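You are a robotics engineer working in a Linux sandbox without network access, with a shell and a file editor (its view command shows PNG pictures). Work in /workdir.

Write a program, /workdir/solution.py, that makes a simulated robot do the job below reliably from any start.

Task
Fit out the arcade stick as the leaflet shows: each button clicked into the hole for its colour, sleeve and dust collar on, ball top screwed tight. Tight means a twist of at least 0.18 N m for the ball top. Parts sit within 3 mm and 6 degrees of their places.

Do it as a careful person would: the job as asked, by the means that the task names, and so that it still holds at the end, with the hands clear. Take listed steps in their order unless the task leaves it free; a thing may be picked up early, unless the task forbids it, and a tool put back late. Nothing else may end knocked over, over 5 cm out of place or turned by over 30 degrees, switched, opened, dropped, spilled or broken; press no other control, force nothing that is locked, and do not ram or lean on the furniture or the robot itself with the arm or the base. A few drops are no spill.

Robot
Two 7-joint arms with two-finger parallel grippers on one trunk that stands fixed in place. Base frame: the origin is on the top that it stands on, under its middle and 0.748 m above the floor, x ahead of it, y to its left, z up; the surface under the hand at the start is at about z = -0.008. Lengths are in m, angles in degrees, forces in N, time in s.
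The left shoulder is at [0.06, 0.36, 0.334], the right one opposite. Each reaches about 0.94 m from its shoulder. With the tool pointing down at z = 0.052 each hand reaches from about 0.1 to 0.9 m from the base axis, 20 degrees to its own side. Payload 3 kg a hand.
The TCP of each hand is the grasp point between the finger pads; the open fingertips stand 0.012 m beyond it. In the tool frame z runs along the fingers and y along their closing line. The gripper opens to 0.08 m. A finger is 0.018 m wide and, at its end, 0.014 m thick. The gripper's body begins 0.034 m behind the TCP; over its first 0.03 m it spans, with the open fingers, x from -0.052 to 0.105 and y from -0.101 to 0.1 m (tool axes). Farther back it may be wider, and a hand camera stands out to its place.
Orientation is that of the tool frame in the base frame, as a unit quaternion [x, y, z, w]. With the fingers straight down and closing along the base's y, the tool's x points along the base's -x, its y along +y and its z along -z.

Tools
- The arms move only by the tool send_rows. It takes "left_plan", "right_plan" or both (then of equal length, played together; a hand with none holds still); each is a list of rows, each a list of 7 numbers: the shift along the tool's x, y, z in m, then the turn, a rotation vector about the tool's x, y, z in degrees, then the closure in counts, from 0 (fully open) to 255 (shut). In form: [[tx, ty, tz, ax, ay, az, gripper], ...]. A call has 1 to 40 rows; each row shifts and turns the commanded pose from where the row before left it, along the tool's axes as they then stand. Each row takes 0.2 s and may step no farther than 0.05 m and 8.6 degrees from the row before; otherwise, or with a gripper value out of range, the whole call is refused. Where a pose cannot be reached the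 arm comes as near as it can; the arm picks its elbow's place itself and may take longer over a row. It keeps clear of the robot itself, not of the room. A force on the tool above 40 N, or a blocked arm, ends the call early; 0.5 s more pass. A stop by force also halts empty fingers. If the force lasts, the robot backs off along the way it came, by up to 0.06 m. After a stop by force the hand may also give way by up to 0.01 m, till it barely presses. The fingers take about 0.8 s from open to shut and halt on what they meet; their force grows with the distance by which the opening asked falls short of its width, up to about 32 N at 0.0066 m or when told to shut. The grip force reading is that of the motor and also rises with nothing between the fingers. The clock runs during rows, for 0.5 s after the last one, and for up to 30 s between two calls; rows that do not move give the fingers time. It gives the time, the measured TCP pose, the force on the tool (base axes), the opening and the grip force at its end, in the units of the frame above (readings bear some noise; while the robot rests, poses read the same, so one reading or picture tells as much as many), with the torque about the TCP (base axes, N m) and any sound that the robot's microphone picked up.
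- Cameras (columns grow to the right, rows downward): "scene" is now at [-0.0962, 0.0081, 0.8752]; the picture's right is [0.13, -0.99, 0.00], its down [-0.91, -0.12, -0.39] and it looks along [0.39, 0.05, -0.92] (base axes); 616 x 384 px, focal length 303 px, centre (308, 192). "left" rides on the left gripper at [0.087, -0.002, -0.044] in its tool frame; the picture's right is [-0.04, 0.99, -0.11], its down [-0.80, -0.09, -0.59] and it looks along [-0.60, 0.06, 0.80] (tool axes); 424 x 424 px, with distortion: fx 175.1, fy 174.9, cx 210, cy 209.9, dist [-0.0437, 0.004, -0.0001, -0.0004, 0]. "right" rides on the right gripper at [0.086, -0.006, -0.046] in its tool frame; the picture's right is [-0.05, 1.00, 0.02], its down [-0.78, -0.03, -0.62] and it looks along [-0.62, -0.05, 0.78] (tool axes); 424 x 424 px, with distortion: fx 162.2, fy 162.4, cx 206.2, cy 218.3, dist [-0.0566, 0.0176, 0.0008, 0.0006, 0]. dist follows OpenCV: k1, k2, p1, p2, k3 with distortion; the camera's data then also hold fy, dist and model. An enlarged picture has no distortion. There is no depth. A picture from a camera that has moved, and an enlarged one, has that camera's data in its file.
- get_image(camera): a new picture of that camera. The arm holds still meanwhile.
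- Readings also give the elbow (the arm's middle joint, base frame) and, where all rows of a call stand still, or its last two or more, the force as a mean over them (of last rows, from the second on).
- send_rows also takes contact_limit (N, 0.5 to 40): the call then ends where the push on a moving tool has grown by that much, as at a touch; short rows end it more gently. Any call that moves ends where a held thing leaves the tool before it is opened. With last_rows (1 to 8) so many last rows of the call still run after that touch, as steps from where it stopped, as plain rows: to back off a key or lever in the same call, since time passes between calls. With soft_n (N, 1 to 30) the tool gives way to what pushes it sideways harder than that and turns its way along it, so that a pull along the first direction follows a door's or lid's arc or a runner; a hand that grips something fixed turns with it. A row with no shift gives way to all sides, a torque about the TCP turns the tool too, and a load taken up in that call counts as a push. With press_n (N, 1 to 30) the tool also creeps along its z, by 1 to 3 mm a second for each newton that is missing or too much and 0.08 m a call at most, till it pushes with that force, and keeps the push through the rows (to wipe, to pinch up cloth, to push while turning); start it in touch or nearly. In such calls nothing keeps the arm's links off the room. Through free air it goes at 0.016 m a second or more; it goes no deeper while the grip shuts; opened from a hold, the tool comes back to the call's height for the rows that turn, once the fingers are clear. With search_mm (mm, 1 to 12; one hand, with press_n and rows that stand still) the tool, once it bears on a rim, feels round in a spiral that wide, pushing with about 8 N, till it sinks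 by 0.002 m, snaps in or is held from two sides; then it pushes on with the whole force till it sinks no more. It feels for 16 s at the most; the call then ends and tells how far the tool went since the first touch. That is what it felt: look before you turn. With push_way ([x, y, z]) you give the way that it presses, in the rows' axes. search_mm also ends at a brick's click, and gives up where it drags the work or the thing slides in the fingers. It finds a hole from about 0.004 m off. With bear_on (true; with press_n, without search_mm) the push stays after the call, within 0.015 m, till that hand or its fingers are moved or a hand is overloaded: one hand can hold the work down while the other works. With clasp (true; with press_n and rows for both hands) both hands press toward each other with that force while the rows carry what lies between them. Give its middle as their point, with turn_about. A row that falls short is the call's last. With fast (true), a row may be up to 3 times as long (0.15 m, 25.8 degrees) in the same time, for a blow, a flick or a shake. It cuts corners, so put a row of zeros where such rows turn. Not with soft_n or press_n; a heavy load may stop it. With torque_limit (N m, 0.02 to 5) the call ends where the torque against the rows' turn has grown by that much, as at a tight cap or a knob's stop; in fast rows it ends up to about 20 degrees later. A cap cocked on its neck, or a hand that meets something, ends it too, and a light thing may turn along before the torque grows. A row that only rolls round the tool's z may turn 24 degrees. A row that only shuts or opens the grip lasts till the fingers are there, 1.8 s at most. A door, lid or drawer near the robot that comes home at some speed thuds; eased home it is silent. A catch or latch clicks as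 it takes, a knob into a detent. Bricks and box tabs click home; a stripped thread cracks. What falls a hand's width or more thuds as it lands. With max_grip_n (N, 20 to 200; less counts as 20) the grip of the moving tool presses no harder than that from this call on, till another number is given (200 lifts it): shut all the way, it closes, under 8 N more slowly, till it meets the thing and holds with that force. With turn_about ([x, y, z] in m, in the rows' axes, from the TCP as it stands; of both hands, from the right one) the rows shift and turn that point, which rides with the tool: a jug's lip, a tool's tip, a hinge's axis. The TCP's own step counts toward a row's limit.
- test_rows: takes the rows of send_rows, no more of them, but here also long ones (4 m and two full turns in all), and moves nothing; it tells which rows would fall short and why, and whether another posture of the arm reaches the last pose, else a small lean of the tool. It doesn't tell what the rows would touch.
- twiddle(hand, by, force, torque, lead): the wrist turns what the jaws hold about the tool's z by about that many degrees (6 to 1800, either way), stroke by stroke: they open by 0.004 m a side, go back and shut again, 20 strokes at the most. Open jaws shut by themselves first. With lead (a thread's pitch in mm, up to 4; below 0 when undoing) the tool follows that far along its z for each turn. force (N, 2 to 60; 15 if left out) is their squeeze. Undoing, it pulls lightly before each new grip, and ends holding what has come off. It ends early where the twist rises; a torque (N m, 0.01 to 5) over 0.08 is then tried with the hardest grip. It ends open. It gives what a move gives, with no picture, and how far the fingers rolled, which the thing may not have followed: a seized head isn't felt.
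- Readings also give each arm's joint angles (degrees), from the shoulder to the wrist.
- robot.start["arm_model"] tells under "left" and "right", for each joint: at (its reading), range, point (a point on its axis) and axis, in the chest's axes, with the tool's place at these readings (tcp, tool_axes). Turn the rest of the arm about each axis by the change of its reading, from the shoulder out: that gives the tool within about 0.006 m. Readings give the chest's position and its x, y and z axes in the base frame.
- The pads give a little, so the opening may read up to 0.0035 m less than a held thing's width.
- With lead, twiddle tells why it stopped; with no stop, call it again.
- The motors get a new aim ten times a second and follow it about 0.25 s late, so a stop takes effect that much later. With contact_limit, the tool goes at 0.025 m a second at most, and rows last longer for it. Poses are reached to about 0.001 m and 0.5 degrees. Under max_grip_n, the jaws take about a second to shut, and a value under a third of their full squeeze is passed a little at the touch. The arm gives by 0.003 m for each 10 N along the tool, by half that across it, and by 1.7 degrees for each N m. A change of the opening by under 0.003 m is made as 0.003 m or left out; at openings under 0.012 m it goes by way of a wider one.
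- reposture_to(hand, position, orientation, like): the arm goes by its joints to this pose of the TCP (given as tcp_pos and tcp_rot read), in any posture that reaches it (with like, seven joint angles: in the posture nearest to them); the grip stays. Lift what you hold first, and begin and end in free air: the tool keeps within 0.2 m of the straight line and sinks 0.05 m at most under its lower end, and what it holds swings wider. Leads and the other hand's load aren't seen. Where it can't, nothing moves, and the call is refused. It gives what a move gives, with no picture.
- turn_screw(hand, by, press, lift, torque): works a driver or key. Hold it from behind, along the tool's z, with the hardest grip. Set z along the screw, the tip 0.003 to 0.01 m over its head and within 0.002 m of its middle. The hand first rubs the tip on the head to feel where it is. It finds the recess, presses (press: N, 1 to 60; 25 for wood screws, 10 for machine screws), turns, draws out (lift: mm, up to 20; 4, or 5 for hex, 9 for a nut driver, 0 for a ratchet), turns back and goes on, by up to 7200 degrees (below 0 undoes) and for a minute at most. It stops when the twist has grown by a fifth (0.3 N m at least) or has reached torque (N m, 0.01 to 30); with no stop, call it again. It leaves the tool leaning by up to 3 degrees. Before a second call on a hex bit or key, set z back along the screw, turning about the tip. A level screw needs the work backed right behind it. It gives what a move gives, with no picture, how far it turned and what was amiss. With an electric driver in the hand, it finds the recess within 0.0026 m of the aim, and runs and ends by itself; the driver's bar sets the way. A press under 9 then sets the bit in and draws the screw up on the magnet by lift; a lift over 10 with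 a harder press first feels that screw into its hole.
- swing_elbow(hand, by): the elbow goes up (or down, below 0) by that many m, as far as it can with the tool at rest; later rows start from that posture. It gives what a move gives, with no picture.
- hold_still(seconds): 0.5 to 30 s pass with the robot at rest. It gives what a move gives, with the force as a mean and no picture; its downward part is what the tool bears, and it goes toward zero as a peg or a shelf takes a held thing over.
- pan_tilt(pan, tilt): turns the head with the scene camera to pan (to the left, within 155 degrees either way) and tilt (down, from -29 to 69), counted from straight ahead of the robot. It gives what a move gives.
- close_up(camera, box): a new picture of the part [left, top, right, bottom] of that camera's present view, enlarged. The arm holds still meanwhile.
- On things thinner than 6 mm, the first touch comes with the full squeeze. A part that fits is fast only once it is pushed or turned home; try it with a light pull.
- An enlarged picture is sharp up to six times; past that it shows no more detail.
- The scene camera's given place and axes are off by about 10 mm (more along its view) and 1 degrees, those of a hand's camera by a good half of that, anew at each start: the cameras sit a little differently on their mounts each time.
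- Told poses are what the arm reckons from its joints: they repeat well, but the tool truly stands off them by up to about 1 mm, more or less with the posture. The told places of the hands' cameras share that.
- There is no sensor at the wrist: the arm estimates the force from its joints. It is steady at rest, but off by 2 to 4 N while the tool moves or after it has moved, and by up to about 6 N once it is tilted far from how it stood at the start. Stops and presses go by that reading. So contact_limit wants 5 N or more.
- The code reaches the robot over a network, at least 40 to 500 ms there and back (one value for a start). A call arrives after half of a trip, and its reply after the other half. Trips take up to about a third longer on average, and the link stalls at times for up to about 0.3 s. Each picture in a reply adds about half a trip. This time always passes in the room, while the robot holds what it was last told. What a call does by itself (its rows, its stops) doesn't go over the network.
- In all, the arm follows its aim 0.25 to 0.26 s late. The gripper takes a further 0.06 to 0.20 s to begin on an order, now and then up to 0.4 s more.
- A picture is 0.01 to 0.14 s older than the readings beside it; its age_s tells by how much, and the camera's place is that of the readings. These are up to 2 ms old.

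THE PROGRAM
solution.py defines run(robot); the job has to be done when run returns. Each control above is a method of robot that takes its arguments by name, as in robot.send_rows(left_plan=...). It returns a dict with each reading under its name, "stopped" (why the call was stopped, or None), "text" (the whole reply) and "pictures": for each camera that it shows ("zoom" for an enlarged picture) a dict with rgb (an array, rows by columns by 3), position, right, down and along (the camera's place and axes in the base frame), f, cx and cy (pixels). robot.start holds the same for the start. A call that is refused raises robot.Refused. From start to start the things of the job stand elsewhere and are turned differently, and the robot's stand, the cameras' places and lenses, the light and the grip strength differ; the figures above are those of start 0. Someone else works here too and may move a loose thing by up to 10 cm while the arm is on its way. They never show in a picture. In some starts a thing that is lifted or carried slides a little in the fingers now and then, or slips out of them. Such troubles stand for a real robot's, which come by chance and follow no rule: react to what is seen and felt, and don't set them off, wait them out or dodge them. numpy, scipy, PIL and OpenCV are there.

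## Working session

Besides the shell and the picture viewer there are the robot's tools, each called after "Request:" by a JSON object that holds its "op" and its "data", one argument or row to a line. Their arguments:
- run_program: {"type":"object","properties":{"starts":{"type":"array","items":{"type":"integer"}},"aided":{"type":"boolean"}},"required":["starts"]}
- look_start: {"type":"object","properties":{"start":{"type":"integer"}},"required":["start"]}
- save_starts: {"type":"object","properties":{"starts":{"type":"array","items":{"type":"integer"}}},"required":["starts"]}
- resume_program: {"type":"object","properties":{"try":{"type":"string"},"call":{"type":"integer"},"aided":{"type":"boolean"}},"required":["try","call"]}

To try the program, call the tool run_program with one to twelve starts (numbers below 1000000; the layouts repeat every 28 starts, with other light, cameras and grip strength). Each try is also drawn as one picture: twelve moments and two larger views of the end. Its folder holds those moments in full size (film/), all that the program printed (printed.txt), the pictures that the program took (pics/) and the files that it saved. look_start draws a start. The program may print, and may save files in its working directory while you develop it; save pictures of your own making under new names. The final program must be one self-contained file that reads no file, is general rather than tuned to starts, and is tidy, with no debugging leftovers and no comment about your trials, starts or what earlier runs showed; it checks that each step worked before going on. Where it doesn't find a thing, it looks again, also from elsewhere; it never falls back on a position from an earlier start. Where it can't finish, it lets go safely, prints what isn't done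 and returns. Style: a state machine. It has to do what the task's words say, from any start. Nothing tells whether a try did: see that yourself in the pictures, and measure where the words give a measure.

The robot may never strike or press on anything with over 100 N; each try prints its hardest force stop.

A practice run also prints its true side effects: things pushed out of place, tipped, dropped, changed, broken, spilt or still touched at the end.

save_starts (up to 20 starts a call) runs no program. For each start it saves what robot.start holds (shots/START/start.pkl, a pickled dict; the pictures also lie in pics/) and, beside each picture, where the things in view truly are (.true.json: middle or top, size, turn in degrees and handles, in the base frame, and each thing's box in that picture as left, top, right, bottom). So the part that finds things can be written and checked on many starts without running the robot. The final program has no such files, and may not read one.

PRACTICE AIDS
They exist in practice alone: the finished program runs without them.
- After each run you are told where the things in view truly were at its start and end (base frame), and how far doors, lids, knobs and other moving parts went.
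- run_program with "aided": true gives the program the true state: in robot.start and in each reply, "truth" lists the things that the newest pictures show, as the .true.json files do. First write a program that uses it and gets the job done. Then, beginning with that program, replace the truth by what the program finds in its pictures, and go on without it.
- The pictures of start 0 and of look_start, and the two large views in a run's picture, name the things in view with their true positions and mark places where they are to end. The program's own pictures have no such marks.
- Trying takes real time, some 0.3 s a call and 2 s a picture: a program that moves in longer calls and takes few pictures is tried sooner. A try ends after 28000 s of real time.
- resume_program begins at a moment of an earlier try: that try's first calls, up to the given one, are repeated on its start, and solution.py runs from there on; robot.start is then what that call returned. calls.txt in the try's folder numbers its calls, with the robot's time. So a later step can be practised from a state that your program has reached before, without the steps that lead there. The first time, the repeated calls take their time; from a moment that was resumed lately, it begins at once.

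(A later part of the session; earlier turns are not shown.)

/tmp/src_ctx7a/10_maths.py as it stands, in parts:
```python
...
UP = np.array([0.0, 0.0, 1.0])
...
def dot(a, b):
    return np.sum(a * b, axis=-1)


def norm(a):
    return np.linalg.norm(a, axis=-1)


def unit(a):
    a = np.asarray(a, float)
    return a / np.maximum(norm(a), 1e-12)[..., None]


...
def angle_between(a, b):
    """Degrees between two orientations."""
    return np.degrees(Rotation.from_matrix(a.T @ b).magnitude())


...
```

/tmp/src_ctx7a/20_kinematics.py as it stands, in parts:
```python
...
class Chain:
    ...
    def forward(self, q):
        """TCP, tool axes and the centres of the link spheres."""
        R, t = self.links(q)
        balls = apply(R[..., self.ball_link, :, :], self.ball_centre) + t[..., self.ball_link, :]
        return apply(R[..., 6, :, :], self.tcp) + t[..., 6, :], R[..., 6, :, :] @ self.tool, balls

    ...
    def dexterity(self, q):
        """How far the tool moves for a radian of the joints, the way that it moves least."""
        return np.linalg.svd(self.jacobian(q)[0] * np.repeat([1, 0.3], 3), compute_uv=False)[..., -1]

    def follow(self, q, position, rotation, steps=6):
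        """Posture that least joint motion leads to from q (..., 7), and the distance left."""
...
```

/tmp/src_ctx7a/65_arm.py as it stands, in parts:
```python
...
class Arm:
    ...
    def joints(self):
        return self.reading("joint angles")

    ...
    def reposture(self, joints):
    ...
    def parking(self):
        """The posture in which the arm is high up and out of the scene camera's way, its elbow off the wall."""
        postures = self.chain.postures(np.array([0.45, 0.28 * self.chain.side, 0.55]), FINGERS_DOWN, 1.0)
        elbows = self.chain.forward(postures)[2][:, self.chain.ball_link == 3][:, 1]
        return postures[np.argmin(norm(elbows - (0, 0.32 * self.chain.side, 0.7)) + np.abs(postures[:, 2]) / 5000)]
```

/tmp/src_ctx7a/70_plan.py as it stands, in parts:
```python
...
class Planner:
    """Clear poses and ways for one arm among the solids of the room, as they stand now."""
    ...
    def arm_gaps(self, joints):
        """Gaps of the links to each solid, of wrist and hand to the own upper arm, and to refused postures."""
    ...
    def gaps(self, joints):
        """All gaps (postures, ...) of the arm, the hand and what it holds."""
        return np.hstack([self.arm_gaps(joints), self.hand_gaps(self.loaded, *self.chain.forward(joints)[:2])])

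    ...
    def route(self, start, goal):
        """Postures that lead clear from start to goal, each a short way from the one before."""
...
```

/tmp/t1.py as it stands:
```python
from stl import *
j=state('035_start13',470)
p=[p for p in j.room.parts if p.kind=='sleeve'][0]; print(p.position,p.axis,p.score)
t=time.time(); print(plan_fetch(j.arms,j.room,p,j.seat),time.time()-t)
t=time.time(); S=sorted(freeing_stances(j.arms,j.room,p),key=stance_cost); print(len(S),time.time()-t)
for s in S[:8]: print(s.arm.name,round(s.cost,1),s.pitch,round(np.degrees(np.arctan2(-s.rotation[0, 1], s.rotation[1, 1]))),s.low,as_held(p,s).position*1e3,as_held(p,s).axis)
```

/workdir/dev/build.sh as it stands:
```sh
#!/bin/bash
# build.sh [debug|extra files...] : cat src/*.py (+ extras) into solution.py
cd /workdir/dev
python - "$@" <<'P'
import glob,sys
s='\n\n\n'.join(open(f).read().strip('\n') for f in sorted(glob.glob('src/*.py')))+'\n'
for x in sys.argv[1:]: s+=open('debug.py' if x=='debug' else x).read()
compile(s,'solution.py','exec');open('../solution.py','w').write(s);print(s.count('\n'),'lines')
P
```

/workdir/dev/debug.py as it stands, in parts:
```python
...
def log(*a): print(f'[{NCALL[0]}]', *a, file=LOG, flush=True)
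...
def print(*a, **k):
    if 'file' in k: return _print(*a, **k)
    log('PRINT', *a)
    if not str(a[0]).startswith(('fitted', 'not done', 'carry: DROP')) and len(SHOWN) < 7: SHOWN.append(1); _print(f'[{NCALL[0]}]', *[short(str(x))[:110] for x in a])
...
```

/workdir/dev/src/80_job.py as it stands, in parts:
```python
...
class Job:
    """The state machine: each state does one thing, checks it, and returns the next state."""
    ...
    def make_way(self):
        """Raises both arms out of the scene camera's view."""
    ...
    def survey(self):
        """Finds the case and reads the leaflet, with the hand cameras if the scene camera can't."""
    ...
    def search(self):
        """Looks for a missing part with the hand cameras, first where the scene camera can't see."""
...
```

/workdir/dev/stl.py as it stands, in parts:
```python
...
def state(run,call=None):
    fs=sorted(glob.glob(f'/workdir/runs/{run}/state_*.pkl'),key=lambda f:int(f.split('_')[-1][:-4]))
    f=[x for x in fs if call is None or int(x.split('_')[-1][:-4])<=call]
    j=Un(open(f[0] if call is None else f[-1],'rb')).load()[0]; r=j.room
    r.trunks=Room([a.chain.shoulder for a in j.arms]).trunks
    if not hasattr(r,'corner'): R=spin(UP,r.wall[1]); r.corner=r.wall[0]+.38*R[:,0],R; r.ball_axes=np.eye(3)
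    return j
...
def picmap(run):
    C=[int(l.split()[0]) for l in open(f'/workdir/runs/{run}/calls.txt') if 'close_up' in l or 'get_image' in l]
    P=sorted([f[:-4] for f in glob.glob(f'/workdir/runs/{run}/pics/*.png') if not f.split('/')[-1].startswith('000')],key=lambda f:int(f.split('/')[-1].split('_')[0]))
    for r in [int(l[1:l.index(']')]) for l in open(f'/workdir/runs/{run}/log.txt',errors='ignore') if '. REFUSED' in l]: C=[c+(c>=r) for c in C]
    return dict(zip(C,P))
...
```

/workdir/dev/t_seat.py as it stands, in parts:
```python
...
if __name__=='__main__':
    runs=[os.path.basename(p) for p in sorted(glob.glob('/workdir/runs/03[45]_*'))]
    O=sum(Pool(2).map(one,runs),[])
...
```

```bash
cd /workdir/dev && cp /tmp/t1.py t1.py && OMP_NUM_THREADS=1 python t1.py
cat > t_ref.py <<'P'
from stl import *
import ast
D=[]
for run in [os.path.basename(p) for p in sorted(glob.glob('/workdir/runs/03[45]_*')+glob.glob('/workdir/runs/025_*'))]:
    j=state(run); cur={}
    for l in open(f'/workdir/runs/{run}/log.txt',errors='ignore'):
        if '. repo' in l:
            h=l.split()[3]; q=np.array(re.search(r'op \S+ \[(.*?)\]',l)[1].split(),float)
            D.append((run,l.split()[0],h,cur.get(h),q,1,j.arms[h=='r'])); cur[h]=q
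        elif '. send' in l:
            h=l.split()[3]; p=np.array(re.search(r' t \S+ \[(.*?)\]',l)[1].split(),float)/1e3
            if h in cur:
                ch=j.arms[h=='r'].chain; cur[h]=ch.follow(cur[h],p,ch.forward(cur[h])[1])[0]
        elif 'REFUSED repo' in l:
            d=ast.literal_eval(l[l.index('{'):l.index('}')+1]); h=l[l.index('}')+2]
            D.append((run,l.split()[0],h,cur.get(h),np.array(d['like']),0,j.arms[h=='r']))
print(len(D),sum(1-d[5] for d in D))
np.set_printoptions(precision=0)
Q=np.array([d[4] for d in D]); ok=np.array([d[5] for d in D])
for i,name,edges in((5,'q6',[-40,-25,-20,-15,-10,-5,0,10,20,40,200]),(3,'q4',[0,100,120,130,140,145,150,155,180])):
    print(name,[(a,int((~ok[m].astype(bool)).sum()),int(m.sum())) for a,b in zip(edges,edges[1:]) for m in [(Q[:,i]>=a)&(Q[:,i]<b)]])
for d in D:
    if d[3] is not None and (not d[5] or d[4][5]<-10):
        ch=d[6].chain; P=ch.forward(np.linspace(d[3],d[4],30))[0]; u=unit(P[-1]-P[0]); dev=norm(np.cross(P-P[0],u)).max(); sink=min(P[0,2],P[-1,2])-P[:,2].min()
        print(d[0][2:3]+d[0][9:],d[1],d[2],'ok ' if d[5] else 'REF',d[3].round().astype(int),d[4].round().astype(int),'dev %.2f sink %.3f'%(dev,sink))
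P
OMP_NUM_THREADS=1 python t_ref.py | sed 's/  */ /g'
```

```text
[ 0.0476 -0.0402 -0.0013] [-1.     -0.0012  0.0003] 0.8130434782608695
([], False) 0.560297966003418
0 2.594269037246704
1852 86
q6 [(-40, 23, 66), (-25, 10, 29), (-20, 3, 11), (-15, 0, 5), (-10, 11, 28), (-5, 5, 32), (0, 10, 43), (10, 7, 66), (20, 11, 241), (40, 6, 1331)]
q4 [(0, 3, 135), (100, 9, 450), (120, 4, 292), (130, 7, 302), (140, 13, 168), (145, 26, 153), (150, 19, 124), (155, 5, 228)]
50 [281] l ok [ 19 15 41 148 94 -5 -97] [ 8 23 56 144 138 -29 -140] dev 0.01 sink 0.007
50 [458] l ok [ 0 8 59 132 102 12 -14] [ 1 28 87 142 146 -30 -20] dev 0.04 sink 0.006
50 [678] l ok [ 1 7 58 132 102 12 -14] [ 1 27 87 142 146 -30 -19] dev 0.04 sink 0.005
50 [711] l ok [ 24 19 29 120 -5 20 -17] [ 42 41 34 124 -13 -18 -24] dev 0.03 sink 0.000
51 [148] l REF [ 6 19 49 133 93 -2 -121] [ -9 21 58 146 140 -28 -177] dev 0.03 sink 0.000
51 [152] l REF [ 6 19 49 133 94 -2 -122] [ -1 18 48 145 149 -27 -176] dev 0.03 sink 0.000
51 [156] l ok [ 6 19 49 133 94 -2 -122] [ -6 16 62 141 113 -23 -134] dev 0.01 sink 0.000
51 [157] l ok [ -6 16 62 141 113 -23 -134] [ -9 21 58 146 140 -29 -157] dev 0.01 sink 0.000
51 [218] r ok [ 78 17 -18 140 -107 -6 38] [ 97 14 -37 147 -157 -25 9] dev 0.02 sink 0.006
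51 [219] r ok [ 97 14 -37 147 -157 -25 9] [ 111 10 -33 155 -161 -27 1] dev 0.01 sink 0.000
51 [228] r ok [ 113 10 -35 155 -160 -27 0] [ 88 16 -32 142 -138 -16 -8] dev 0.02 sink 0.001
51 [229] r REF [ 88 16 -32 142 -138 -16 -8] [ 75 25 -14 127 -96 7 -47] dev 0.01 sink 0.002
51 [232] r REF [ 90 46 -38 96 -135 -40 4] [ 60 34 5 111 -56 29 -86] dev 0.06 sink 0.009
51 [384] r REF [ 54 67 28 51 -20 75 -136] [ 57 65 25 59 16 52 -26] dev 0.01 sink 0.001
51 [386] r REF [ 56 61 26 59 6 64 -51] [59 64 22 67 51 28 83] dev 0.03 sink 0.000
52 [131] r ok [ 18 14 35 147 70 -3 -50] [ -4 16 39 144 156 -25 -19] dev 0.06 sink 0.003
52 [140] r REF [ -5 16 41 145 155 -25 -18] [ 12 15 39 146 67 -1 -57] dev 0.06 sink 0.003
52 [143] r REF [ 17 39 37 105 148 -46 -5] [ 29 13 36 148 -21 23 -96] dev 0.16 sink 0.000
52 [147] r ok [ 17 39 37 105 148 -46 -5] [ 0 29 58 136 75 -14 -62] dev 0.05 sink 0.005
52 [223] l REF [ 45 18 38 138 42 9 -80] [ 27 15 57 143 98 -10 -133] dev 0.02 sink 0.000
52 [226] l REF [ 25 7 48 149 62 16 -105] [ 16 18 64 152 139 -26 -162] dev 0.04 sink 0.003
52 [230] l REF [ 26 7 48 149 62 16 -105] [ 13 21 70 153 133 -27 -156] dev 0.03 sink 0.004
52 [234] l REF [ 26 7 48 149 62 16 -105] [ 22 16 58 151 145 -25 -168] dev 0.04 sink 0.002
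52 [238] l REF [ 26 7 48 149 62 16 -105] [ 27 15 52 150 149 -24 -174] dev 0.05 sink 0.002
52 [242] l ok [ 26 7 48 149 62 16 -105] [ 22 15 58 151 107 -18 -138] dev 0.02 sink 0.000
52 [243] l ok [ 22 15 58 151 107 -18 -138] [ 29 14 50 150 151 -24 -176] dev 0.01 sink 0.001
52 [278] l REF [ 34 25 34 125 40 13 -101] [ 23 21 52 134 95 -10 -125] dev 0.01 sink 0.000
52 [281] l REF [ 17 16 50 140 60 11 -121] [ 15 22 60 147 138 -28 -129] dev 0.04 sink 0.002
52 [285] l REF [ 17 16 50 140 60 11 -120] [ 19 20 54 146 143 -27 -135] dev 0.04 sink 0.002
52 [290] l ok [ 17 13 56 144 94 -10 -110] [ 21 20 51 145 146 -27 -138] dev 0.02 sink 0.000
52 [333] l ok [ 31 -4 25 150 123 6 -145] [ 41 5 31 163 159 -22 -193] dev 0.03 sink 0.001
52 [342] l REF [ 32 5 40 163 158 -22 -192] [ 37 -2 30 161 97 7 -122] dev 0.03 sink 0.004
52 [343] l REF [ 32 5 40 163 158 -22 -192] [ 39 1 27 162 95 3 -117] dev 0.02 sink 0.007
52 [344] l REF [ 32 5 40 163 158 -22 -192] [ 34 2 31 159 112 -5 -143] dev 0.01 sink 0.003
52 [347] l REF [ 27 23 33 133 148 -38 -199] [ 36 -1 21 155 66 13 -95] dev 0.06 sink 0.001
52 [348] l REF [ 27 23 33 133 148 -38 -199] [ 35 3 23 155 73 15 -94] dev 0.06 sink 0.004
52 [352] l REF [ 27 23 33 133 148 -38 -199] [ 33 4 29 151 92 15 -118] dev 0.05 sink 0.005
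52 [353] l REF [ 27 23 33 133 148 -38 -199] [ 31 -4 25 150 123 6 -145] dev 0.02 sink 0.000
52 [354] l REF [ 27 23 33 133 148 -38 -199] [ 22 0 36 153 94 15 -121] dev 0.05 sink 0.001
52 [355] l REF [ 27 23 33 133 148 -38 -199] [ 27 6 30 150 60 25 -65] dev 0.09 sink 0.005
52 [359] l REF [ 27 23 33 133 148 -38 -199] [ 27 4 31 146 50 24 -68] dev 0.09 sink 0.001
52 [360] l REF [ 27 23 33 133 148 -38 -199] [ 23 -2 30 146 107 30 -133] dev 0.05 sink 0.001
52 [376] l ok [ 20 12 42 151 69 5 -62] [ 14 23 54 143 138 -28 -121] dev 0.03 sink 0.004
52 [385] l REF [ 23 30 53 138 72 -7 -11] [ 36 35 48 130 13 16 93] dev 0.03 sink 0.000
52 [397] l REF [ 37 35 46 128 -56 21 22] [ 41 21 18 133 -106 -17 37] dev 0.03 sink 0.000
52 [400] l REF [ 4 24 65 143 -43 19 0] [ 39 18 -6 141 -143 -28 50] dev 0.05 sink 0.003
54 [57] r REF [ 32 49 65 89 -60 97 -29] [ 36 32 40 103 -27 71 -92] dev 0.02 sink 0.000
54 [131] r REF [ 31 43 44 108 -32 53 52] [ 29 53 55 104 -42 51 102] dev 0.00 sink 0.001
54 [139] l ok [ -22 3 -5 135 -113 8 -93] [ -23 14 -12 145 -148 -26 -124] dev 0.03 sink 0.000
54 [148] l ok [ -22 14 -14 145 -147 -26 -126] [ -24 8 0 149 -96 -26 -101] dev 0.01 sink 0.000
54 [149] l ok [ -24 8 0 149 -96 -26 -101] [-25 1 14 152 -44 -25 -76] dev 0.01 sink 0.000
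54 [150] l REF [-25 1 14 152 -44 -25 -76] [-31 14 44 148 45 -24 -41] dev 0.03 sink 0.000
54 [153] l ok [-19 15 13 152 -21 -35 -98] [-30 28 67 144 133 -24 -4] dev 0.06 sink 0.008
54 [216] r REF [ 52 37 13 104 -13 40 -3] [ 36 46 46 106 -31 46 96] dev 0.02 sink 0.017
54 [233] l ok [-30 7 59 151 123 4 -92] [ -38 18 75 163 160 -26 -122] dev 0.03 sink 0.017
54 [237] l ok [ -37 18 74 163 160 -26 -121] [ -38 19 75 163 159 -26 -122] dev 0.00 sink 0.000
54 [261] l ok [-29 7 58 150 122 4 -92] [ -38 18 75 163 159 -26 -122] dev 0.03 sink 0.016
54 [265] l ok [ -37 18 75 163 159 -26 -121] [ -38 19 75 163 159 -26 -122] dev 0.00 sink 0.000
54 [289] l ok [-30 7 59 151 121 5 -91] [ -39 18 75 163 160 -26 -123] dev 0.03 sink 0.017
54 [293] l ok [ -38 18 74 163 160 -26 -122] [ -38 19 75 163 159 -26 -122] dev 0.00 sink 0.000
40 [286] l ok [ 19 14 41 149 93 -5 -96] [ 8 23 56 144 137 -29 -139] dev 0.01 sink 0.007
40 [401] r REF [ 65 58 17 56 16 57 -77] [ 47 57 37 76 1 65 -60] dev 0.01 sink 0.000
410 [371] r ok [ 44 14 29 152 92 -10 27] [ 58 10 19 156 159 -30 -8] dev 0.03 sink 0.000
410 [380] r REF [ 57 10 21 156 159 -30 -7] [ 49 13 23 142 102 -2 -51] dev 0.03 sink 0.010
410 [401] r ok [ 34 18 18 135 96 3 -96] [ 30 11 11 148 152 -26 -53] dev 0.04 sink 0.006
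410 [441] l REF [ 18 21 53 138 29 11 -48] [ 0 17 62 143 93 -9 -113] dev 0.03 sink 0.000
410 [444] l REF [-20 16 66 146 37 22 -76] [ -19 13 70 148 155 -30 -177] dev 0.08 sink 0.007
410 [448] l REF [-20 16 66 146 37 22 -76] [ -13 14 66 151 97 -20 -116] dev 0.03 sink 0.000
410 [450] l ok [ -13 15 63 144 117 -10 -124] [ -17 12 68 148 158 -29 -170] dev 0.01 sink 0.005
44 [135] l ok [-16 4 -10 134 -97 19 -70] [ -23 14 -12 145 -149 -26 -124] dev 0.04 sink 0.000
44 [144] l ok [ -22 15 -13 144 -148 -26 -125] [ -25 7 2 149 -96 -25 -100] dev 0.01 sink 0.000
44 [145] l ok [ -25 7 2 149 -96 -25 -100] [-22 0 12 152 -44 -25 -77] dev 0.01 sink 0.000
44 [146] l REF [-22 0 12 152 -44 -25 -77] [-31 14 44 148 45 -25 -41] dev 0.03 sink 0.000
44 [149] l REF [ -17 15 11 152 -22 -36 -100] [-29 27 66 143 135 -25 -6] dev 0.06 sink 0.007
44 [316] l ok [ -4 13 45 154 100 -9 -19] [-13 23 58 146 135 -28 -51] dev 0.01 sink 0.002
44 [339] l ok [-19 19 70 147 86 -6 0] [-29 17 68 154 137 -24 28] dev 0.03 sink 0.000
44 [407] l ok [-42 -27 -7 164 -96 3 -17] [ -62 -8 -13 161 -122 -12 -6] dev 0.01 sink 0.000
44 [408] l ok [ -62 -8 -13 161 -122 -12 -6] [ -76 11 -24 157 -152 -28 8] dev 0.01 sink 0.000
44 [417] l ok [ -74 11 -26 157 -151 -28 7] [ -57 -14 -5 164 -157 -27 24] dev 0.01 sink 0.000
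44 [418] l ok [ -57 -14 -5 164 -157 -27 24] [ -48 -4 12 158 -151 -27 41] dev 0.01 sink 0.000
44 [419] l ok [ -48 -4 12 158 -151 -27 41] [ -24 5 14 152 -148 -27 60] dev 0.01 sink 0.000
51 [150] l REF [ 6 19 49 133 92 -2 -120] [ -9 21 58 146 140 -28 -177] dev 0.03 sink 0.000
51 [154] l REF [ 6 19 49 133 93 -2 -121] [ -1 18 48 145 149 -27 -176] dev 0.04 sink 0.000
51 [158] l REF [ 6 19 49 133 93 -2 -121] [ -6 20 54 145 144 -28 -170] dev 0.03 sink 0.000
51 [183] l REF [ 0 21 54 140 76 -3 -129] [ -14 23 64 148 135 -30 -171] dev 0.03 sink 0.003
51 [188] l ok [ 22 19 27 141 29 -9 -80] [ 44 17 2 142 -13 -15 -34] dev 0.01 sink 0.000
51 [189] l ok [ 44 17 2 142 -13 -15 -34] [ 72 16 -31 142 -69 -22 24] dev 0.01 sink 0.000
51 [190] l ok [ 72 16 -31 142 -69 -22 24] [ 79 19 -45 145 -102 -25 56] dev 0.01 sink 0.000
51 [191] l ok [ 79 19 -45 145 -102 -25 56] [ 93 24 -65 148 -134 -30 88] dev 0.01 sink 0.003
51 [203] l ok [ 93 24 -65 147 -134 -31 88] [ 91 24 -63 148 -133 -30 92] dev 0.00 sink 0.000
51 [258] r ok [ 81 17 -21 140 -105 -6 36] [ 98 14 -39 147 -155 -25 7] dev 0.02 sink 0.006
51 [259] r ok [ 98 14 -39 147 -155 -25 7] [ 108 9 -30 155 -163 -27 2] dev 0.01 sink 0.000
51 [268] r ok [ 110 9 -32 155 -162 -27 1] [ 92 16 -36 142 -138 -16 -7] dev 0.02 sink 0.002
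51 [269] r REF [ 92 16 -36 142 -138 -16 -7] [ 78 25 -19 126 -93 7 -50] dev 0.01 sink 0.001
51 [272] r REF [ 91 47 -41 94 -134 -42 5] [ 65 33 -1 110 -49 29 -90] dev 0.06 sink 0.007
513 [29] l ok [ -10 -36 64 155 -84 13 -145] [ -8 -27 74 153 -154 -30 -142] dev 0.06 sink 0.003
513 [259] r ok [ 36 18 30 143 61 -1 -36] [ 35 15 24 146 148 -28 -32] dev 0.06 sink 0.005
513 [375] r ok [ 14 19 34 140 98 -8 26] [ -9 17 43 144 153 -26 28] dev 0.03 sink 0.007
513 [385] r REF [ 8 18 38 142 93 -8 -1] [ 24 19 34 139 37 10 -32] dev 0.03 sink 0.000
52 [133] r ok [ 17 14 37 147 70 -3 -49] [ -8 17 45 145 151 -26 -13] dev 0.05 sink 0.003
52 [142] r REF [-10 17 46 145 150 -26 -13] [ 3 17 47 146 60 -1 -51] dev 0.06 sink 0.004
52 [145] r REF [ 15 42 42 103 143 -50 0] [ 17 16 47 147 -29 25 -90] dev 0.18 sink 0.000
52 [149] r ok [ 15 42 42 103 143 -50 0] [ -4 32 62 134 83 -12 -74] dev 0.04 sink 0.005
52 [226] l REF [ 45 18 38 138 41 9 -80] [ 27 15 57 143 98 -10 -133] dev 0.02 sink 0.000
52 [229] l REF [ 25 7 49 149 61 16 -105] [ 16 18 65 152 139 -26 -163] dev 0.04 sink 0.003
52 [233] l REF [ 25 7 49 149 61 16 -105] [ 12 21 70 153 133 -28 -156] dev 0.04 sink 0.004
52 [237] l REF [ 25 7 49 149 61 16 -105] [ 21 16 59 151 145 -25 -168] dev 0.04 sink 0.002
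52 [262] l REF [ 16 10 59 144 70 6 -67] [ 15 18 67 153 138 -25 29] dev 0.03 sink 0.000
52 [266] l REF [ 17 11 59 144 69 6 -66] [ 26 15 53 150 150 -24 -174] dev 0.04 sink 0.000
52 [271] l REF [ 10 12 69 148 89 -2 -88] [ 9 23 73 154 129 -29 -131] dev 0.02 sink 0.000
52 [333] l REF [ 16 10 58 144 70 6 -66] [ 19 16 61 152 143 -24 23] dev 0.03 sink 0.000
52 [337] l REF [ 17 11 58 144 69 5 -64] [ 24 12 52 147 112 -9 -123] dev 0.01 sink 0.000
52 [340] l REF [ 6 8 63 152 107 10 -107] [ 31 14 46 150 154 -23 -179] dev 0.02 sink 0.002
52 [344] l ok [ 6 8 63 152 107 10 -107] [ 14 16 66 151 108 -18 -120] dev 0.00 sink 0.001
52 [345] l ok [ 14 16 66 151 108 -18 -120] [ 28 14 54 146 147 -20 -157] dev 0.01 sink 0.001
52 [346] l ok [ 28 14 54 146 147 -20 -157] [ 34 13 43 150 156 -23 -162] dev 0.00 sink 0.000
52 [382] l REF [ 34 25 35 125 39 13 -42] [ 22 21 52 134 96 -9 -8] dev 0.01 sink 0.000
52 [385] l ok [ 15 16 51 140 58 12 -63] [ 15 20 60 148 139 -28 50] dev 0.03 sink 0.002
52 [483] r ok [ 71 8 -8 150 -106 -5 -24] [ 87 8 -20 162 -161 -26 4] dev 0.03 sink 0.008
52 [492] r REF [ 89 8 -23 161 -161 -27 3] [ 82 9 -19 149 -109 -3 -35] dev 0.03 sink 0.011
52 [493] r REF [ 89 8 -23 161 -161 -27 3] [ 79 7 -17 143 -100 19 -53] dev 0.06 sink 0.014
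52 [494] r REF [ 89 8 -23 161 -161 -27 3] [ 80 5 -23 140 -87 1 -68] dev 0.07 sink 0.003
52 [495] r ok [ 89 8 -23 161 -161 -27 3] [ 82 7 -27 149 -132 -17 -31] dev 0.02 sink 0.001
52 [496] r REF [ 82 7 -27 149 -132 -17 -31] [ 78 14 -18 137 -59 15 -99] dev 0.03 sink 0.000
52 [499] r REF [ 80 35 -33 106 -133 -40 -23] [ 75 22 -10 125 14 47 -166] dev 0.12 sink 0.000
52 [503] r REF [ 80 35 -33 105 -133 -40 -23] [ 97 37 -39 115 -94 -4 -50] dev 0.01 sink 0.000
52 [506] r REF [ 81 55 -34 76 -131 -49 -10] [ 79 29 -18 120 -44 21 -105] dev 0.09 sink 0.000
52 [507] r REF [ 81 55 -34 76 -131 -49 -10] [ 90 37 -30 110 -88 7 -54] dev 0.03 sink 0.001
52 [508] r REF [ 81 55 -34 76 -131 -49 -10] [ 88 31 -34 108 -81 10 -54] dev 0.06 sink 0.000
52 [511] r REF [ 73 63 -54 52 -119 -71 -12] [ 74 26 -15 117 -37 28 -107] dev 0.10 sink 0.000
523 [198] l REF [ 8 9 -36 124 -61 9 33] [ 4 15 -50 136 -99 -10 56] dev 0.02 sink 0.000
523 [200] l REF [ 8 11 -45 132 -90 1 49] [ -1 21 -64 149 -138 -28 78] dev 0.04 sink 0.000
523 [205] l REF [ 6 9 -53 142 -93 -8 47] [ 3 23 -68 150 -133 -30 84] dev 0.02 sink 0.000
523 [209] l REF [ 5 7 -52 144 -82 -7 35] [ -4 19 -60 148 -143 -27 84] dev 0.02 sink 0.000
523 [241] l REF [ -2 5 -33 153 -60 -3 19] [ -9 8 -48 145 -127 -23 58] dev 0.01 sink 0.000
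523 [242] l REF [ -2 5 -33 153 -60 -3 19] [ -9 11 -40 152 -97 -22 64] dev 0.00 sink 0.000
523 [243] l REF [ -2 5 -33 153 -60 -3 19] [ -5 8 -44 148 -121 -17 72] dev 0.00 sink 0.000
523 [245] l ok [ -1 2 -36 150 -69 -1 25] [ -4 10 -46 150 -105 -14 53] dev 0.01 sink 0.000
523 [246] l ok [ -4 10 -46 150 -105 -14 53] [ -8 18 -55 147 -146 -27 88] dev 0.01 sink 0.001
523 [269] l ok [ -10 19 -53 147 -144 -26 86] [ 9 14 -34 152 -151 -26 -36] dev 0.02 sink 0.000
523 [270] l ok [ 9 14 -34 152 -151 -26 -36] [ 22 8 -8 155 -161 -25 -154] dev 0.01 sink 0.000
523 [279] l REF [ 24 7 -10 156 -160 -24 -155] [ 36 12 -34 149 -116 -6 -114] dev 0.03 sink 0.004
523 [310] l ok [ 55 19 -27 148 -82 3 -91] [ 52 11 4 153 -147 -25 -141] dev 0.06 sink 0.000
523 [381] l REF [-22 4 0 152 -32 13 -80] [-35 6 -7 149 -88 -6 -16] dev 0.02 sink 0.000
523 [382] l REF [-22 4 0 152 -32 13 -80] [-35 9 -8 151 -85 -8 -22] dev 0.02 sink 0.000
523 [385] l REF [-28 4 -5 156 -35 7 -87] [ -49 14 -17 149 -139 -28 36] dev 0.02 sink 0.000
523 [389] l ok [-28 4 -5 156 -35 7 -87] [-39 10 -11 155 -86 -19 -16] dev 0.01 sink 0.000
523 [390] l ok [-39 10 -11 155 -86 -19 -16] [ -56 14 -9 148 -142 -28 40] dev 0.00 sink 0.000
523 [402] l ok [ -56 14 -9 147 -142 -28 40] [ -17 7 -30 134 -129 -25 59] dev 0.02 sink 0.000
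523 [403] l ok [ -17 7 -30 134 -129 -25 59] [ 6 22 -63 149 -135 -28 54] dev 0.02 sink 0.000
523 [439] l ok [ -73 9 32 157 108 -3 -105] [-101 14 63 155 145 -22 -141] dev 0.01 sink 0.000
523 [491] l ok [ 28 17 -73 155 -108 -10 42] [ 28 27 -100 159 -146 -30 56] dev 0.02 sink 0.000
523 [516] l ok [ 23 17 -72 153 -99 -4 42] [ 23 26 -94 157 -148 -30 69] dev 0.01 sink 0.003
523 [541] l REF [ 21 12 -60 154 -95 -1 44] [ 23 22 -92 156 -155 -29 78] dev 0.02 sink 0.004
523 [545] l REF [ 22 11 -60 155 -91 0 40] [ 19 20 -88 155 -158 -30 90] dev 0.02 sink 0.004
523 [550] l ok [ 28 11 -68 152 -95 -6 29] [ 26 27 -98 159 -144 -30 54] dev 0.03 sink 0.019
523 [564] l ok [ 25 27 -98 159 -144 -30 54] [ 30 34 -100 160 -131 -28 45] dev 0.00 sink 0.000
523 [567] l ok [ 31 34 -101 160 -131 -29 45] [ 29 33 -99 158 -130 -29 45] dev 0.00 sink 0.000
55 [216] l ok [ 51 12 -12 149 -84 -2 -18] [ 54 14 -37 147 -159 -24 -32] dev 0.01 sink 0.007
55 [225] l REF [ 55 14 -39 147 -158 -24 -34] [ 57 15 -13 144 -83 0 -77] dev 0.01 sink 0.007
55 [228] l REF [ 78 39 -33 108 -149 -43 -4] [ 55 16 18 140 -12 25 -116] dev 0.12 sink 0.009
```

```bash
cd /workdir/dev; python - <<'P'
s=open('t_ref.py').read(); s=s[:s.index("np.set_printoptions(precision=0)")]
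s+='''
X=[];Y=[]
for d in D:
    if d[3] is None or min(d[3][5],d[4][5])>10: continue
    a=d[6]; ch=a.chain; Q=np.linspace(d[3],d[4],30); P,R,B=ch.forward(Q); j=state(d[0]); pl=Planner(j.arms[d[2]=='r'],j.room,.04)
    dx=ch.dexterity(Q); g=pl.gaps(Q); dq=np.abs(d[4]-d[3])
    f=dict(dexmin=dx.min(),dex0=dx[0],dex1=dx[-1],dexdip=dx.min()-min(dx[0],dx[-1]),dq=dq.max(),dq5=dq[4],dq6=dq[5],dist=norm(P[-1]-P[0]),ang=angle_between(R[0],R[-1]),z1=P[-1,2],z0=P[0,2],zmax=max(P[0,2],P[-1,2]),
      tiltmax=(R[:,2,2]).max(),tiltdip=R[:,2,2].max()-R[[0,-1],2,2].max(),self=pl.arm_gaps(Q)[:,len(pl.solids)].min(),trunk=g[:,:12].min(),
      fol=np.abs(ch.follow(d[3],P[-1],R[-1])[0]-d[4]).max(),sing=np.hypot(abs(Q[:,4])-90,Q[:,5]*3).min(),q6g=d[4][5],q6s=d[3][5])
    X.append(f);Y.append(d[5])
Y=np.array(Y,bool); print(len(Y),(~Y).sum())
for k in X[0]:
    v=np.array([x[k] for x in X]); print(k,'auc %.2f'%np.mean(v[Y][:,None]>v[~Y]),'ok',np.percentile(v[Y],[5,25,50,75,95]).round(3),'ref',np.percentile(v[~Y],[5,25,50,75,95]).round(3))
print(D[0][6].chain.limits.T)
'''
open('t_ref.py','w').write(s)
P
OMP_NUM_THREADS=1 python t_ref.py | sed 's/  */ /g'
```

```text
--
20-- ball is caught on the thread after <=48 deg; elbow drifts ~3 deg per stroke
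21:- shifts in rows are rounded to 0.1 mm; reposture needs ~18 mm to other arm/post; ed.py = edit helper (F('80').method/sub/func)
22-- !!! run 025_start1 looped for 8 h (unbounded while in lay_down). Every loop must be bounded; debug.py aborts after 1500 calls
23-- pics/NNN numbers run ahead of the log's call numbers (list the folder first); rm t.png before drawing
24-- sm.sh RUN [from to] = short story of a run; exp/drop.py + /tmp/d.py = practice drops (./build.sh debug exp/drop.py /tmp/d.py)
1852 86
287 80
dexmin auc 0.79 ok [0.004 0.012 0.02 0.037 0.062] ref [0.002 0.006 0.01 0.012 0.022]
dex0 auc 0.47 ok [0.012 0.028 0.055 0.07 0.113] ref [0.018 0.034 0.06 0.075 0.1 ]
dex1 auc 0.50 ok [0.012 0.026 0.051 0.068 0.1 ] ref [0.007 0.027 0.055 0.066 0.098]
dexdip auc 0.77 ok [-0.037 -0.008 0. 0. 0. ] ref [-0.072 -0.045 -0.022 -0.007 0. ]
dq auc 0.21 ok [ 13.644 36.5 48. 58.866 109.466] ref [ 43.007 56.347 71.201 89.439 137.267]
dq5 auc 0.23 ok [ 5.707 32.5 44. 56. 85.993] ref [ 39.773 51.74 60.881 82.384 137.267]
dq6 auc 0.30 ok [ 1. 13. 21.2 30. 43.62] ref [14.216 22.613 29.317 44.888 70.54 ]
dist auc 0.44 ok [0.029 0.1 0.169 0.219 0.313] ref [0.073 0.116 0.198 0.245 0.283]
ang auc 0.46 ok [ 7.544 20.571 31.399 71.125 144.016] ref [ 15.52 28.889 35.484 51.239 142.958]
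z1 auc 0.55 ok [0.091 0.098 0.116 0.156 0.27 ] ref [0.095 0.097 0.108 0.139 0.193]
z0 auc 0.40 ok [0.09 0.098 0.113 0.15 0.267] ref [0.095 0.106 0.138 0.153 0.223]
zmax auc 0.46 ok [0.096 0.106 0.13 0.183 0.284] ref [0.098 0.121 0.142 0.163 0.223]
tiltmax auc 0.45 ok [-0.969 -0.923 -0.872 -0.766 -0.616] ref [-0.932 -0.894 -0.85 -0.809 -0.65 ]
tiltdip auc 0.16 ok [0. 0. 0. 0. 0.024] ref [0. 0. 0. 0.018 0.144]
self auc 0.48 ok [0.017 0.094 0.132 0.171 0.24 ] ref [0.053 0.098 0.133 0.181 0.203]
trunk auc 0.55 ok [0.059 0.098 0.136 0.151 0.155] ref [0.066 0.081 0.129 0.149 0.153]
fol auc 0.22 ok [ 0.559 7.715 21.363 52.529 185.196] ref [ 15.52 52.628 102.211 120.714 164.8 ]
sing auc 0.70 ok [ 1.866 11.363 25.807 45.046 95.186] ref [ 1.561 4.521 13.022 21.183 43.043]
q6g auc 0.55 ok [-29. -25. -3. 10. 32.] ref [-29.271 -25.596 -9.302 7.539 27.993]
q6s auc 0.56 ok [-35.278 -25.712 -3. 9.947 29.082] ref [-49.278 -31.592 -4.863 9. 16.264]
[[-164. -99. -164. 6. -164. -33. -209.]
 [ 164. 99. 164. 174. 164. 179. 119.]]
```

```bash
cd /workdir/dev && python - <<'P'
s=open('t_ref.py').read(); s=s[:s.index("X=[];Y=[]")]
s+='''
X=[];Y=[]
for d in D:
    if d[3] is None or d[3][5]<-33: continue
    a=d[6]; ch=a.chain; Q=np.linspace(d[3],d[4],30); P,R,B=ch.forward(Q); s=np.linspace(0,1,30)[:,None]
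    Z=R[:,:,2]; zi=unit(Z[0]*(1-s)+Z[-1]*s); ang=lambda a,b:np.degrees(np.arccos(np.clip(dot(a,b),-1,1)))
    U=R[:,2,:]
    f=dict(zdev=ang(Z,zi).max(),zmin=np.minimum(ang(Z,Z[0]),ang(Z,Z[-1])).max(),zex=(ang(Z,Z[0])+ang(Z,Z[-1])-ang(Z[0],Z[-1])).max(),
      uex=(ang(U,U[0])+ang(U,U[-1])-ang(U[0],U[-1])).max(),u0=ang(U,U[0]).max()-ang(U[0],U[-1]),tilt=ang(Z,-UP).max()-ang(Z[[0,-1]],-UP).max(),dex=ch.dexterity(Q).min(),
      dq5=abs(d[4]-d[3])[4], wz=B[:,ch.ball_link==4,2].min(),q6=min(d[3][5],d[4][5]))
    X.append(f);Y.append(d[5])
Y=np.array(Y,bool); low=np.array([x['q6']<10 for x in X]); print(len(Y),(~Y).sum())
for k in X[0]:
    v=np.array([x[k] for x in X]); print(k,'auc %.2f'%np.mean(v[Y&low][:,None]>v[~Y&low]),'ok',np.percentile(v[Y&low],[0,5,50,95,100]).round(3),'ref',np.percentile(v[~Y&low],[0,5,50,95,100]).round(3),'okhigh',np.percentile(v[Y&~low],[0,50,95,100]).round(3))
'''
open('t_ref.py','w').write(s)
P
OMP_NUM_THREADS=1 python t_ref.py | sed 's/  */ /g'; grep -h "REFUSED" ../runs/035_start2/log.txt | sed 's/.*} //' | sort | uniq -c
```

```text
1852 86
1788 66
zdev auc 0.26 ok [ 0.003 0.31 3.804 11.417 36.811] ref [ 2.288 2.698 6.134 13.664 22.172] okhigh [ 0. 1.178 4.56 23.436]
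zmin auc 0.37 ok [ 0.207 2.676 11.369 22.737 42.013] ref [ 4.52 6.231 15.479 21.262 29.66 ] okhigh [ 0. 5.527 16.745 37.526]
zex auc 0.28 ok [ 0. 0.003 0.948 6.939 33.257] ref [ 0.009 0.197 2.597 9.9 23.486] okhigh [ 0. 0.158 2.091 13.442]
uex auc 0.28 ok [ 0. 0.003 0.84 7.319 39.887] ref [ 0.019 0.28 2.617 18.42 26.394] okhigh [ 0. 0.491 5.309 26.916]
u0 auc 0.07 ok [ 0. 0. 0. 1.21 11.312] ref [ 0. 0. 0. 1.75 12.686] okhigh [0. 0. 0.109 4.357]
tilt auc 0.17 ok [ 0. 0. 0. 2.38 12.784] ref [0. 0. 0. 4.275 9.538] okhigh [0. 0. 0.918 5.981]
dex auc 0.80 ok [0.001 0.004 0.02 0.062 0.087] ref [0.001 0.002 0.01 0.022 0.033] okhigh [0.008 0.118 0.144 0.166]
dq5 auc 0.22 ok [ 0.144 4.921 44. 81.412 164.678] ref [ 37.257 40.183 60.277 90.178 118.338] okhigh [ 0. 13.812 41.175 114.823]
wz auc 0.50 ok [0.239 0.264 0.3 0.376 0.442] ref [0.247 0.264 0.303 0.351 0.365] okhigh [0.214 0.384 0.63 0.748]
q6 auc 0.63 ok [-32.02 -30. -20. 7.572 9.8 ] ref [-30.263 -29.91 -24.918 -7.997 -6.318] okhigh [ 10. 54. 87. 108.]
     11 left it found no way there; nothing moved
     12 right it found no way there; nothing moved
```

```bash
cd /workdir/dev && cat > exp/legs.py <<'P'


def run(robot):
    j = Job(robot); j.make_way(); j.survey(); j.room.doubt = 0.005
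    pairs = [(0,[25,7,49,149,61,16,-105],[16,18,65,152,139,-26,-163]),(0,[45,18,38,138,41,9,-80],[27,15,57,143,98,-10,-133]),
      (0,[16,10,59,144,70,6,-67],[15,18,67,153,138,-25,29]),(0,[10,12,69,148,89,-2,-88],[9,23,73,154,129,-29,-131]),
      (0,[6,8,63,152,107,10,-107],[31,14,46,150,154,-23,-179]),
      (1,[89,8,-23,161,-161,-27,3],[79,7,-17,143,-100,19,-53]),(1,[-10,17,46,145,150,-26,-13],[3,17,47,146,60,-1,-51]),(1,[82,7,-27,149,-132,-17,-31],[78,14,-18,137,-59,15,-99])]
    def go(arm, q, n=None):
        q0 = arm.joints; n = n or 1 + int(abs(q[4] - q0[4]) / 20)
        for p in np.linspace(q0, q, n + 1)[1:]: arm.reposture(p)
    for h, a, b in pairs:
        arm = j.arms[h]; a, b = np.array(a, float), np.array(b, float); res = []
        try:
            if j.arm and j.arm is not arm:
                for q in Planner(j.arm, j.room, .08).route(j.arm.joints, j.arm.parking()): go(j.arm, q)
            j.arm = arm
            for q in Planner(arm, j.room, .08).route(arm.joints, a): go(arm, q)
        except Setback as e:
            print('no start', str(e)[:50], arm.joints.round()); continue
        for n in (1, 2, 3, 5):
            try: go(arm, b, n); res.append((n, 'ok', int(abs(arm.joints - b).max())))
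            except Setback as e: res.append((n, 'REF', int(arm.joints[4])))
            try: go(arm, a)
            except Setback as e: res.append('noback'); break
        print(h, a[4], b[4], res)
P
./build.sh exp/legs.py
```

```text
2135 lines
```

Request:
{"op": "run_program", "data": {
  "starts": [2],
  "aided": true
}}

```text
start 2: the program ran to its end; ended at 360 s after 285 calls; force stops 0; side effects: none; picture: runs/036_start2/film.png
truly, at the start (base frame, m): arcade stick case middle [0.26, 0.082, 0.035], turned 177.0 degrees; dust collar middle [0.386, -0.13, -0.001], turned 33.0 degrees; red arcade button middle [0.503, -0.131, 0.007], turned -146.0 degrees; blue arcade button middle [0.133, -0.162, 0.007], turned -117.0 degrees; green arcade button middle [0.078, -0.209, 0.007], turned -130.0 degrees; yellow arcade button middle [0.235, 0.264, 0.007], turned -14.0 degrees; green arcade button middle [0.325, -0.064, 0.007], turned -40.0 degrees; yellow arcade button middle [0.154, 0.223, 0.007], turned 166.0 degrees; red arcade button middle [0.334, -0.172, 0.007], turned -94.0 degrees; blue arcade button middle [0.32, -0.218, 0.007], turned -144.0 degrees; ball top middle [0.432, 0.319, 0.01], turned 98.0 degrees; arcade stick leaflet middle [0.576, 0.177, 0.118], turned -93.0 degrees; dust filter middle [0.364, -0.348, -0.003], turned -98.0 degrees; white fan middle [0.386, -0.445, 0.001], turned -50.0 degrees; dust filter middle [0.275, -0.337, -0.003], turned -126.0 degrees; speed knob middle [0.424, -0.508, 0.002], turned 83.0 degrees
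truly, at the end (base frame, m): arcade stick case middle [0.26, 0.082, 0.035], turned 177.0 degrees; shaft sleeve middle [0.039, 0.067, 0.006], turned -35.0 degrees; red arcade button middle [0.503, -0.131, 0.007], turned -146.0 degrees; blue arcade button middle [0.133, -0.162, 0.007], turned -117.0 degrees; green arcade button middle [0.078, -0.209, 0.007], turned -130.0 degrees; yellow arcade button middle [0.235, 0.264, 0.007], turned -14.0 degrees; green arcade button middle [0.325, -0.064, 0.007], turned -40.0 degrees; yellow arcade button middle [0.154, 0.223, 0.007], turned 166.0 degrees; red arcade button middle [0.334, -0.172, 0.007], turned -94.0 degrees; blue arcade button middle [0.32, -0.218, 0.007], turned -144.0 degrees; ball top middle [0.432, 0.319, 0.01], turned 98.0 degrees; dust filter middle [0.188, -0.336, -0.003], turned -86.0 degrees; dust filter middle [0.275, -0.337, -0.003], turned -126.0 degrees; dust filter middle [0.364, -0.348, -0.003], turned -98.0 degrees; white fan middle [0.188, -0.429, 0.001], turned -87.0 degrees; white fan middle [0.27, -0.429, 0.001], turned -90.0 degrees
truly, parts that move: second window sash turns from 0 (shut) to 80 (open) degrees: 0 at the start, 0 to 0 on the way, 0 at the end
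0 61.0 139.0 [(1, 'ok', 5), (2, 'ok', 4), (3, 'ok', 4), (5, 'ok', 4)]
0 41.0 98.0 [(1, 'ok', 7), (2, 'ok', 11), (3, 'ok', 10), (5, 'ok', 10)]
0 70.0 138.0 [(1, 'ok', 1), (2, 'ok', 1), (3, 'ok', 0), (5, 'ok', 0)]
0 89.0 129.0 [(1, 'ok', 5), (2, 'ok', 4), (3, 'ok', 4), (5, 'ok', 4)]
0 107.0 154.0 [(1, 'ok', 4), (2, 'ok', 4), (3, 'ok', 3), (5, 'ok', 3)]
1 -161.0 -100.0 [(1, 'ok', 0), (2, 'ok', 1), (3, 'ok', 2), (5, 'ok', 2)]
1 150.0 60.0 [(1, 'ok', 1), (2, 'ok', 1), (3, 'ok', 1), (5, 'ok', 1)]
1 -132.0 -59.0 [(1, 'ok', 3), (2, 'ok', 3), (3, 'ok', 3), (5, 'ok', 0)]
```

```bash
cd /workdir/dev && python - <<'P'
s=open('t_ref.py').read()
s=s.replace("        if '. repo' in l:","        if 'STATE ->' in l: car='-> carry' in l or '-> set_down' in l\n        if 'PRINT' in l and ':' in l: car=False\n        if '. repo' in l:").replace("1,j.arms[h=='r']))","1,j.arms[h=='r'],car))").replace("0,j.arms[h=='r']))","0,j.arms[h=='r'],car))").replace("cur={}","cur={}; car=False")
s=s.replace("d[3][5]<-33: continue","d[3][5]<-33 or not d[7]: continue")
s=s.replace("    U=R[:,2,:]\n","    U=R[:,2,:]; rv=Rotation.from_matrix(R[0].T@R[-1]).as_rotvec(); S=R[0]@Rotation.from_rotvec(s*rv).as_matrix(); T=ang(Z,-UP)\n")
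s=s.replace("f=dict(zdev","f=dict(slerp=max(angle_between(a,b) for a,b in zip(R,S)),slerpz=ang(Z,S[:,:,2]).max(),slerpu=ang(U,S[:,2,:]).max(),umin=np.minimum(ang(U,U[0]),ang(U,U[-1])).max(),u0m=ang(U,U[0]).max(),udev=ang(U,unit(U[0]*(1-s)+U[-1]*s)).max(),zdev")
open('t_ref.py','w').write(s)
P
OMP_NUM_THREADS=1 python t_ref.py | sed 's/  */ /g'
```

```text
1852 86
203 61
slerp auc 0.13 ok [ 0.077 0.395 1.691 6.235 174.719] ref [ 0.612 2.368 5.827 12.963 21.155] okhigh [ 0.406 2.453 6.012 10.454]
slerpz auc 0.14 ok [ 0.071 0.265 1.668 6.218 34.934] ref [ 0.612 2.358 5.805 12.914 21.132] okhigh [ 0.392 2.363 5.768 10.444]
slerpu auc 0.14 ok [ 0.055 0.19 1.648 6.16 39.127] ref [ 0.61 2.179 5.411 12.489 20.288] okhigh [ 0.384 2.265 5.676 10.29 ]
umin auc 0.21 ok [ 0.807 2.273 9.699 16.655 30.876] ref [ 2.875 6.771 14.86 25.565 34.756] okhigh [ 0.723 11.112 26.55 34.217]
u0m auc 0.24 ok [ 1.636 4.266 18.272 32.215 46.204] ref [ 4.542 11.228 27.225 50.223 64.305] okhigh [ 1.433 21.553 52.114 66.457]
udev auc 0.17 ok [ 0.055 0.242 2.332 7.203 29.591] ref [ 2.907 3.207 6.067 16.834 21.344] okhigh [ 0.487 3.149 9.539 17.773]
zdev auc 0.15 ok [ 0.067 0.337 2.29 7.5 26.222] ref [ 2.288 2.687 6.122 13.674 22.172] okhigh [ 0.292 2.453 7.841 10.87 ]
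zmin auc 0.24 ok [ 1.96 3.109 9.597 18.5 23.511] ref [ 4.52 6.229 15.529 21.477 29.66 ] okhigh [ 0.75 11.037 22.698 26.425]
zex auc 0.21 ok [ 0.001 0.004 0.399 3.745 33.257] ref [ 0.009 0.193 2.575 9.936 23.486] okhigh [0. 0.422 3.268 5.54 ]
uex auc 0.24 ok [ 0. 0.004 0.575 4.94 39.887] ref [ 0.019 0.278 2.614 18.485 26.394] okhigh [ 0.002 0.776 4.591 10.215]
u0 auc 0.09 ok [0. 0. 0. 0.993 8.779] ref [ 0. 0. 0. 1.822 12.686] okhigh [0. 0. 0. 0.275]
tilt auc 0.18 ok [ 0. 0. 0. 2.225 12.784] ref [0. 0. 0. 4.278 9.538] okhigh [0. 0. 0.018 1.15 ]
dex auc 0.84 ok [0.002 0.006 0.024 0.059 0.068] ref [0.001 0.002 0.01 0.021 0.033] okhigh [0.029 0.087 0.125 0.129]
dq5 auc 0.17 ok [ 1.25 5.362 39. 65.159 122.982] ref [ 37.257 40.158 60.312 90.686 118.338] okhigh [ 2.135 34. 67.6 86.734]
wz auc 0.51 ok [0.244 0.264 0.299 0.374 0.416] ref [0.247 0.263 0.303 0.352 0.365] okhigh [0.243 0.306 0.363 0.394]
q6 auc 0.70 ok [-32.02 -30. -12. 8. 9. ] ref [-30.263 -29.91 -25. -8.618 -6.318] okhigh [10. 27.315 63.6 89. ]
```

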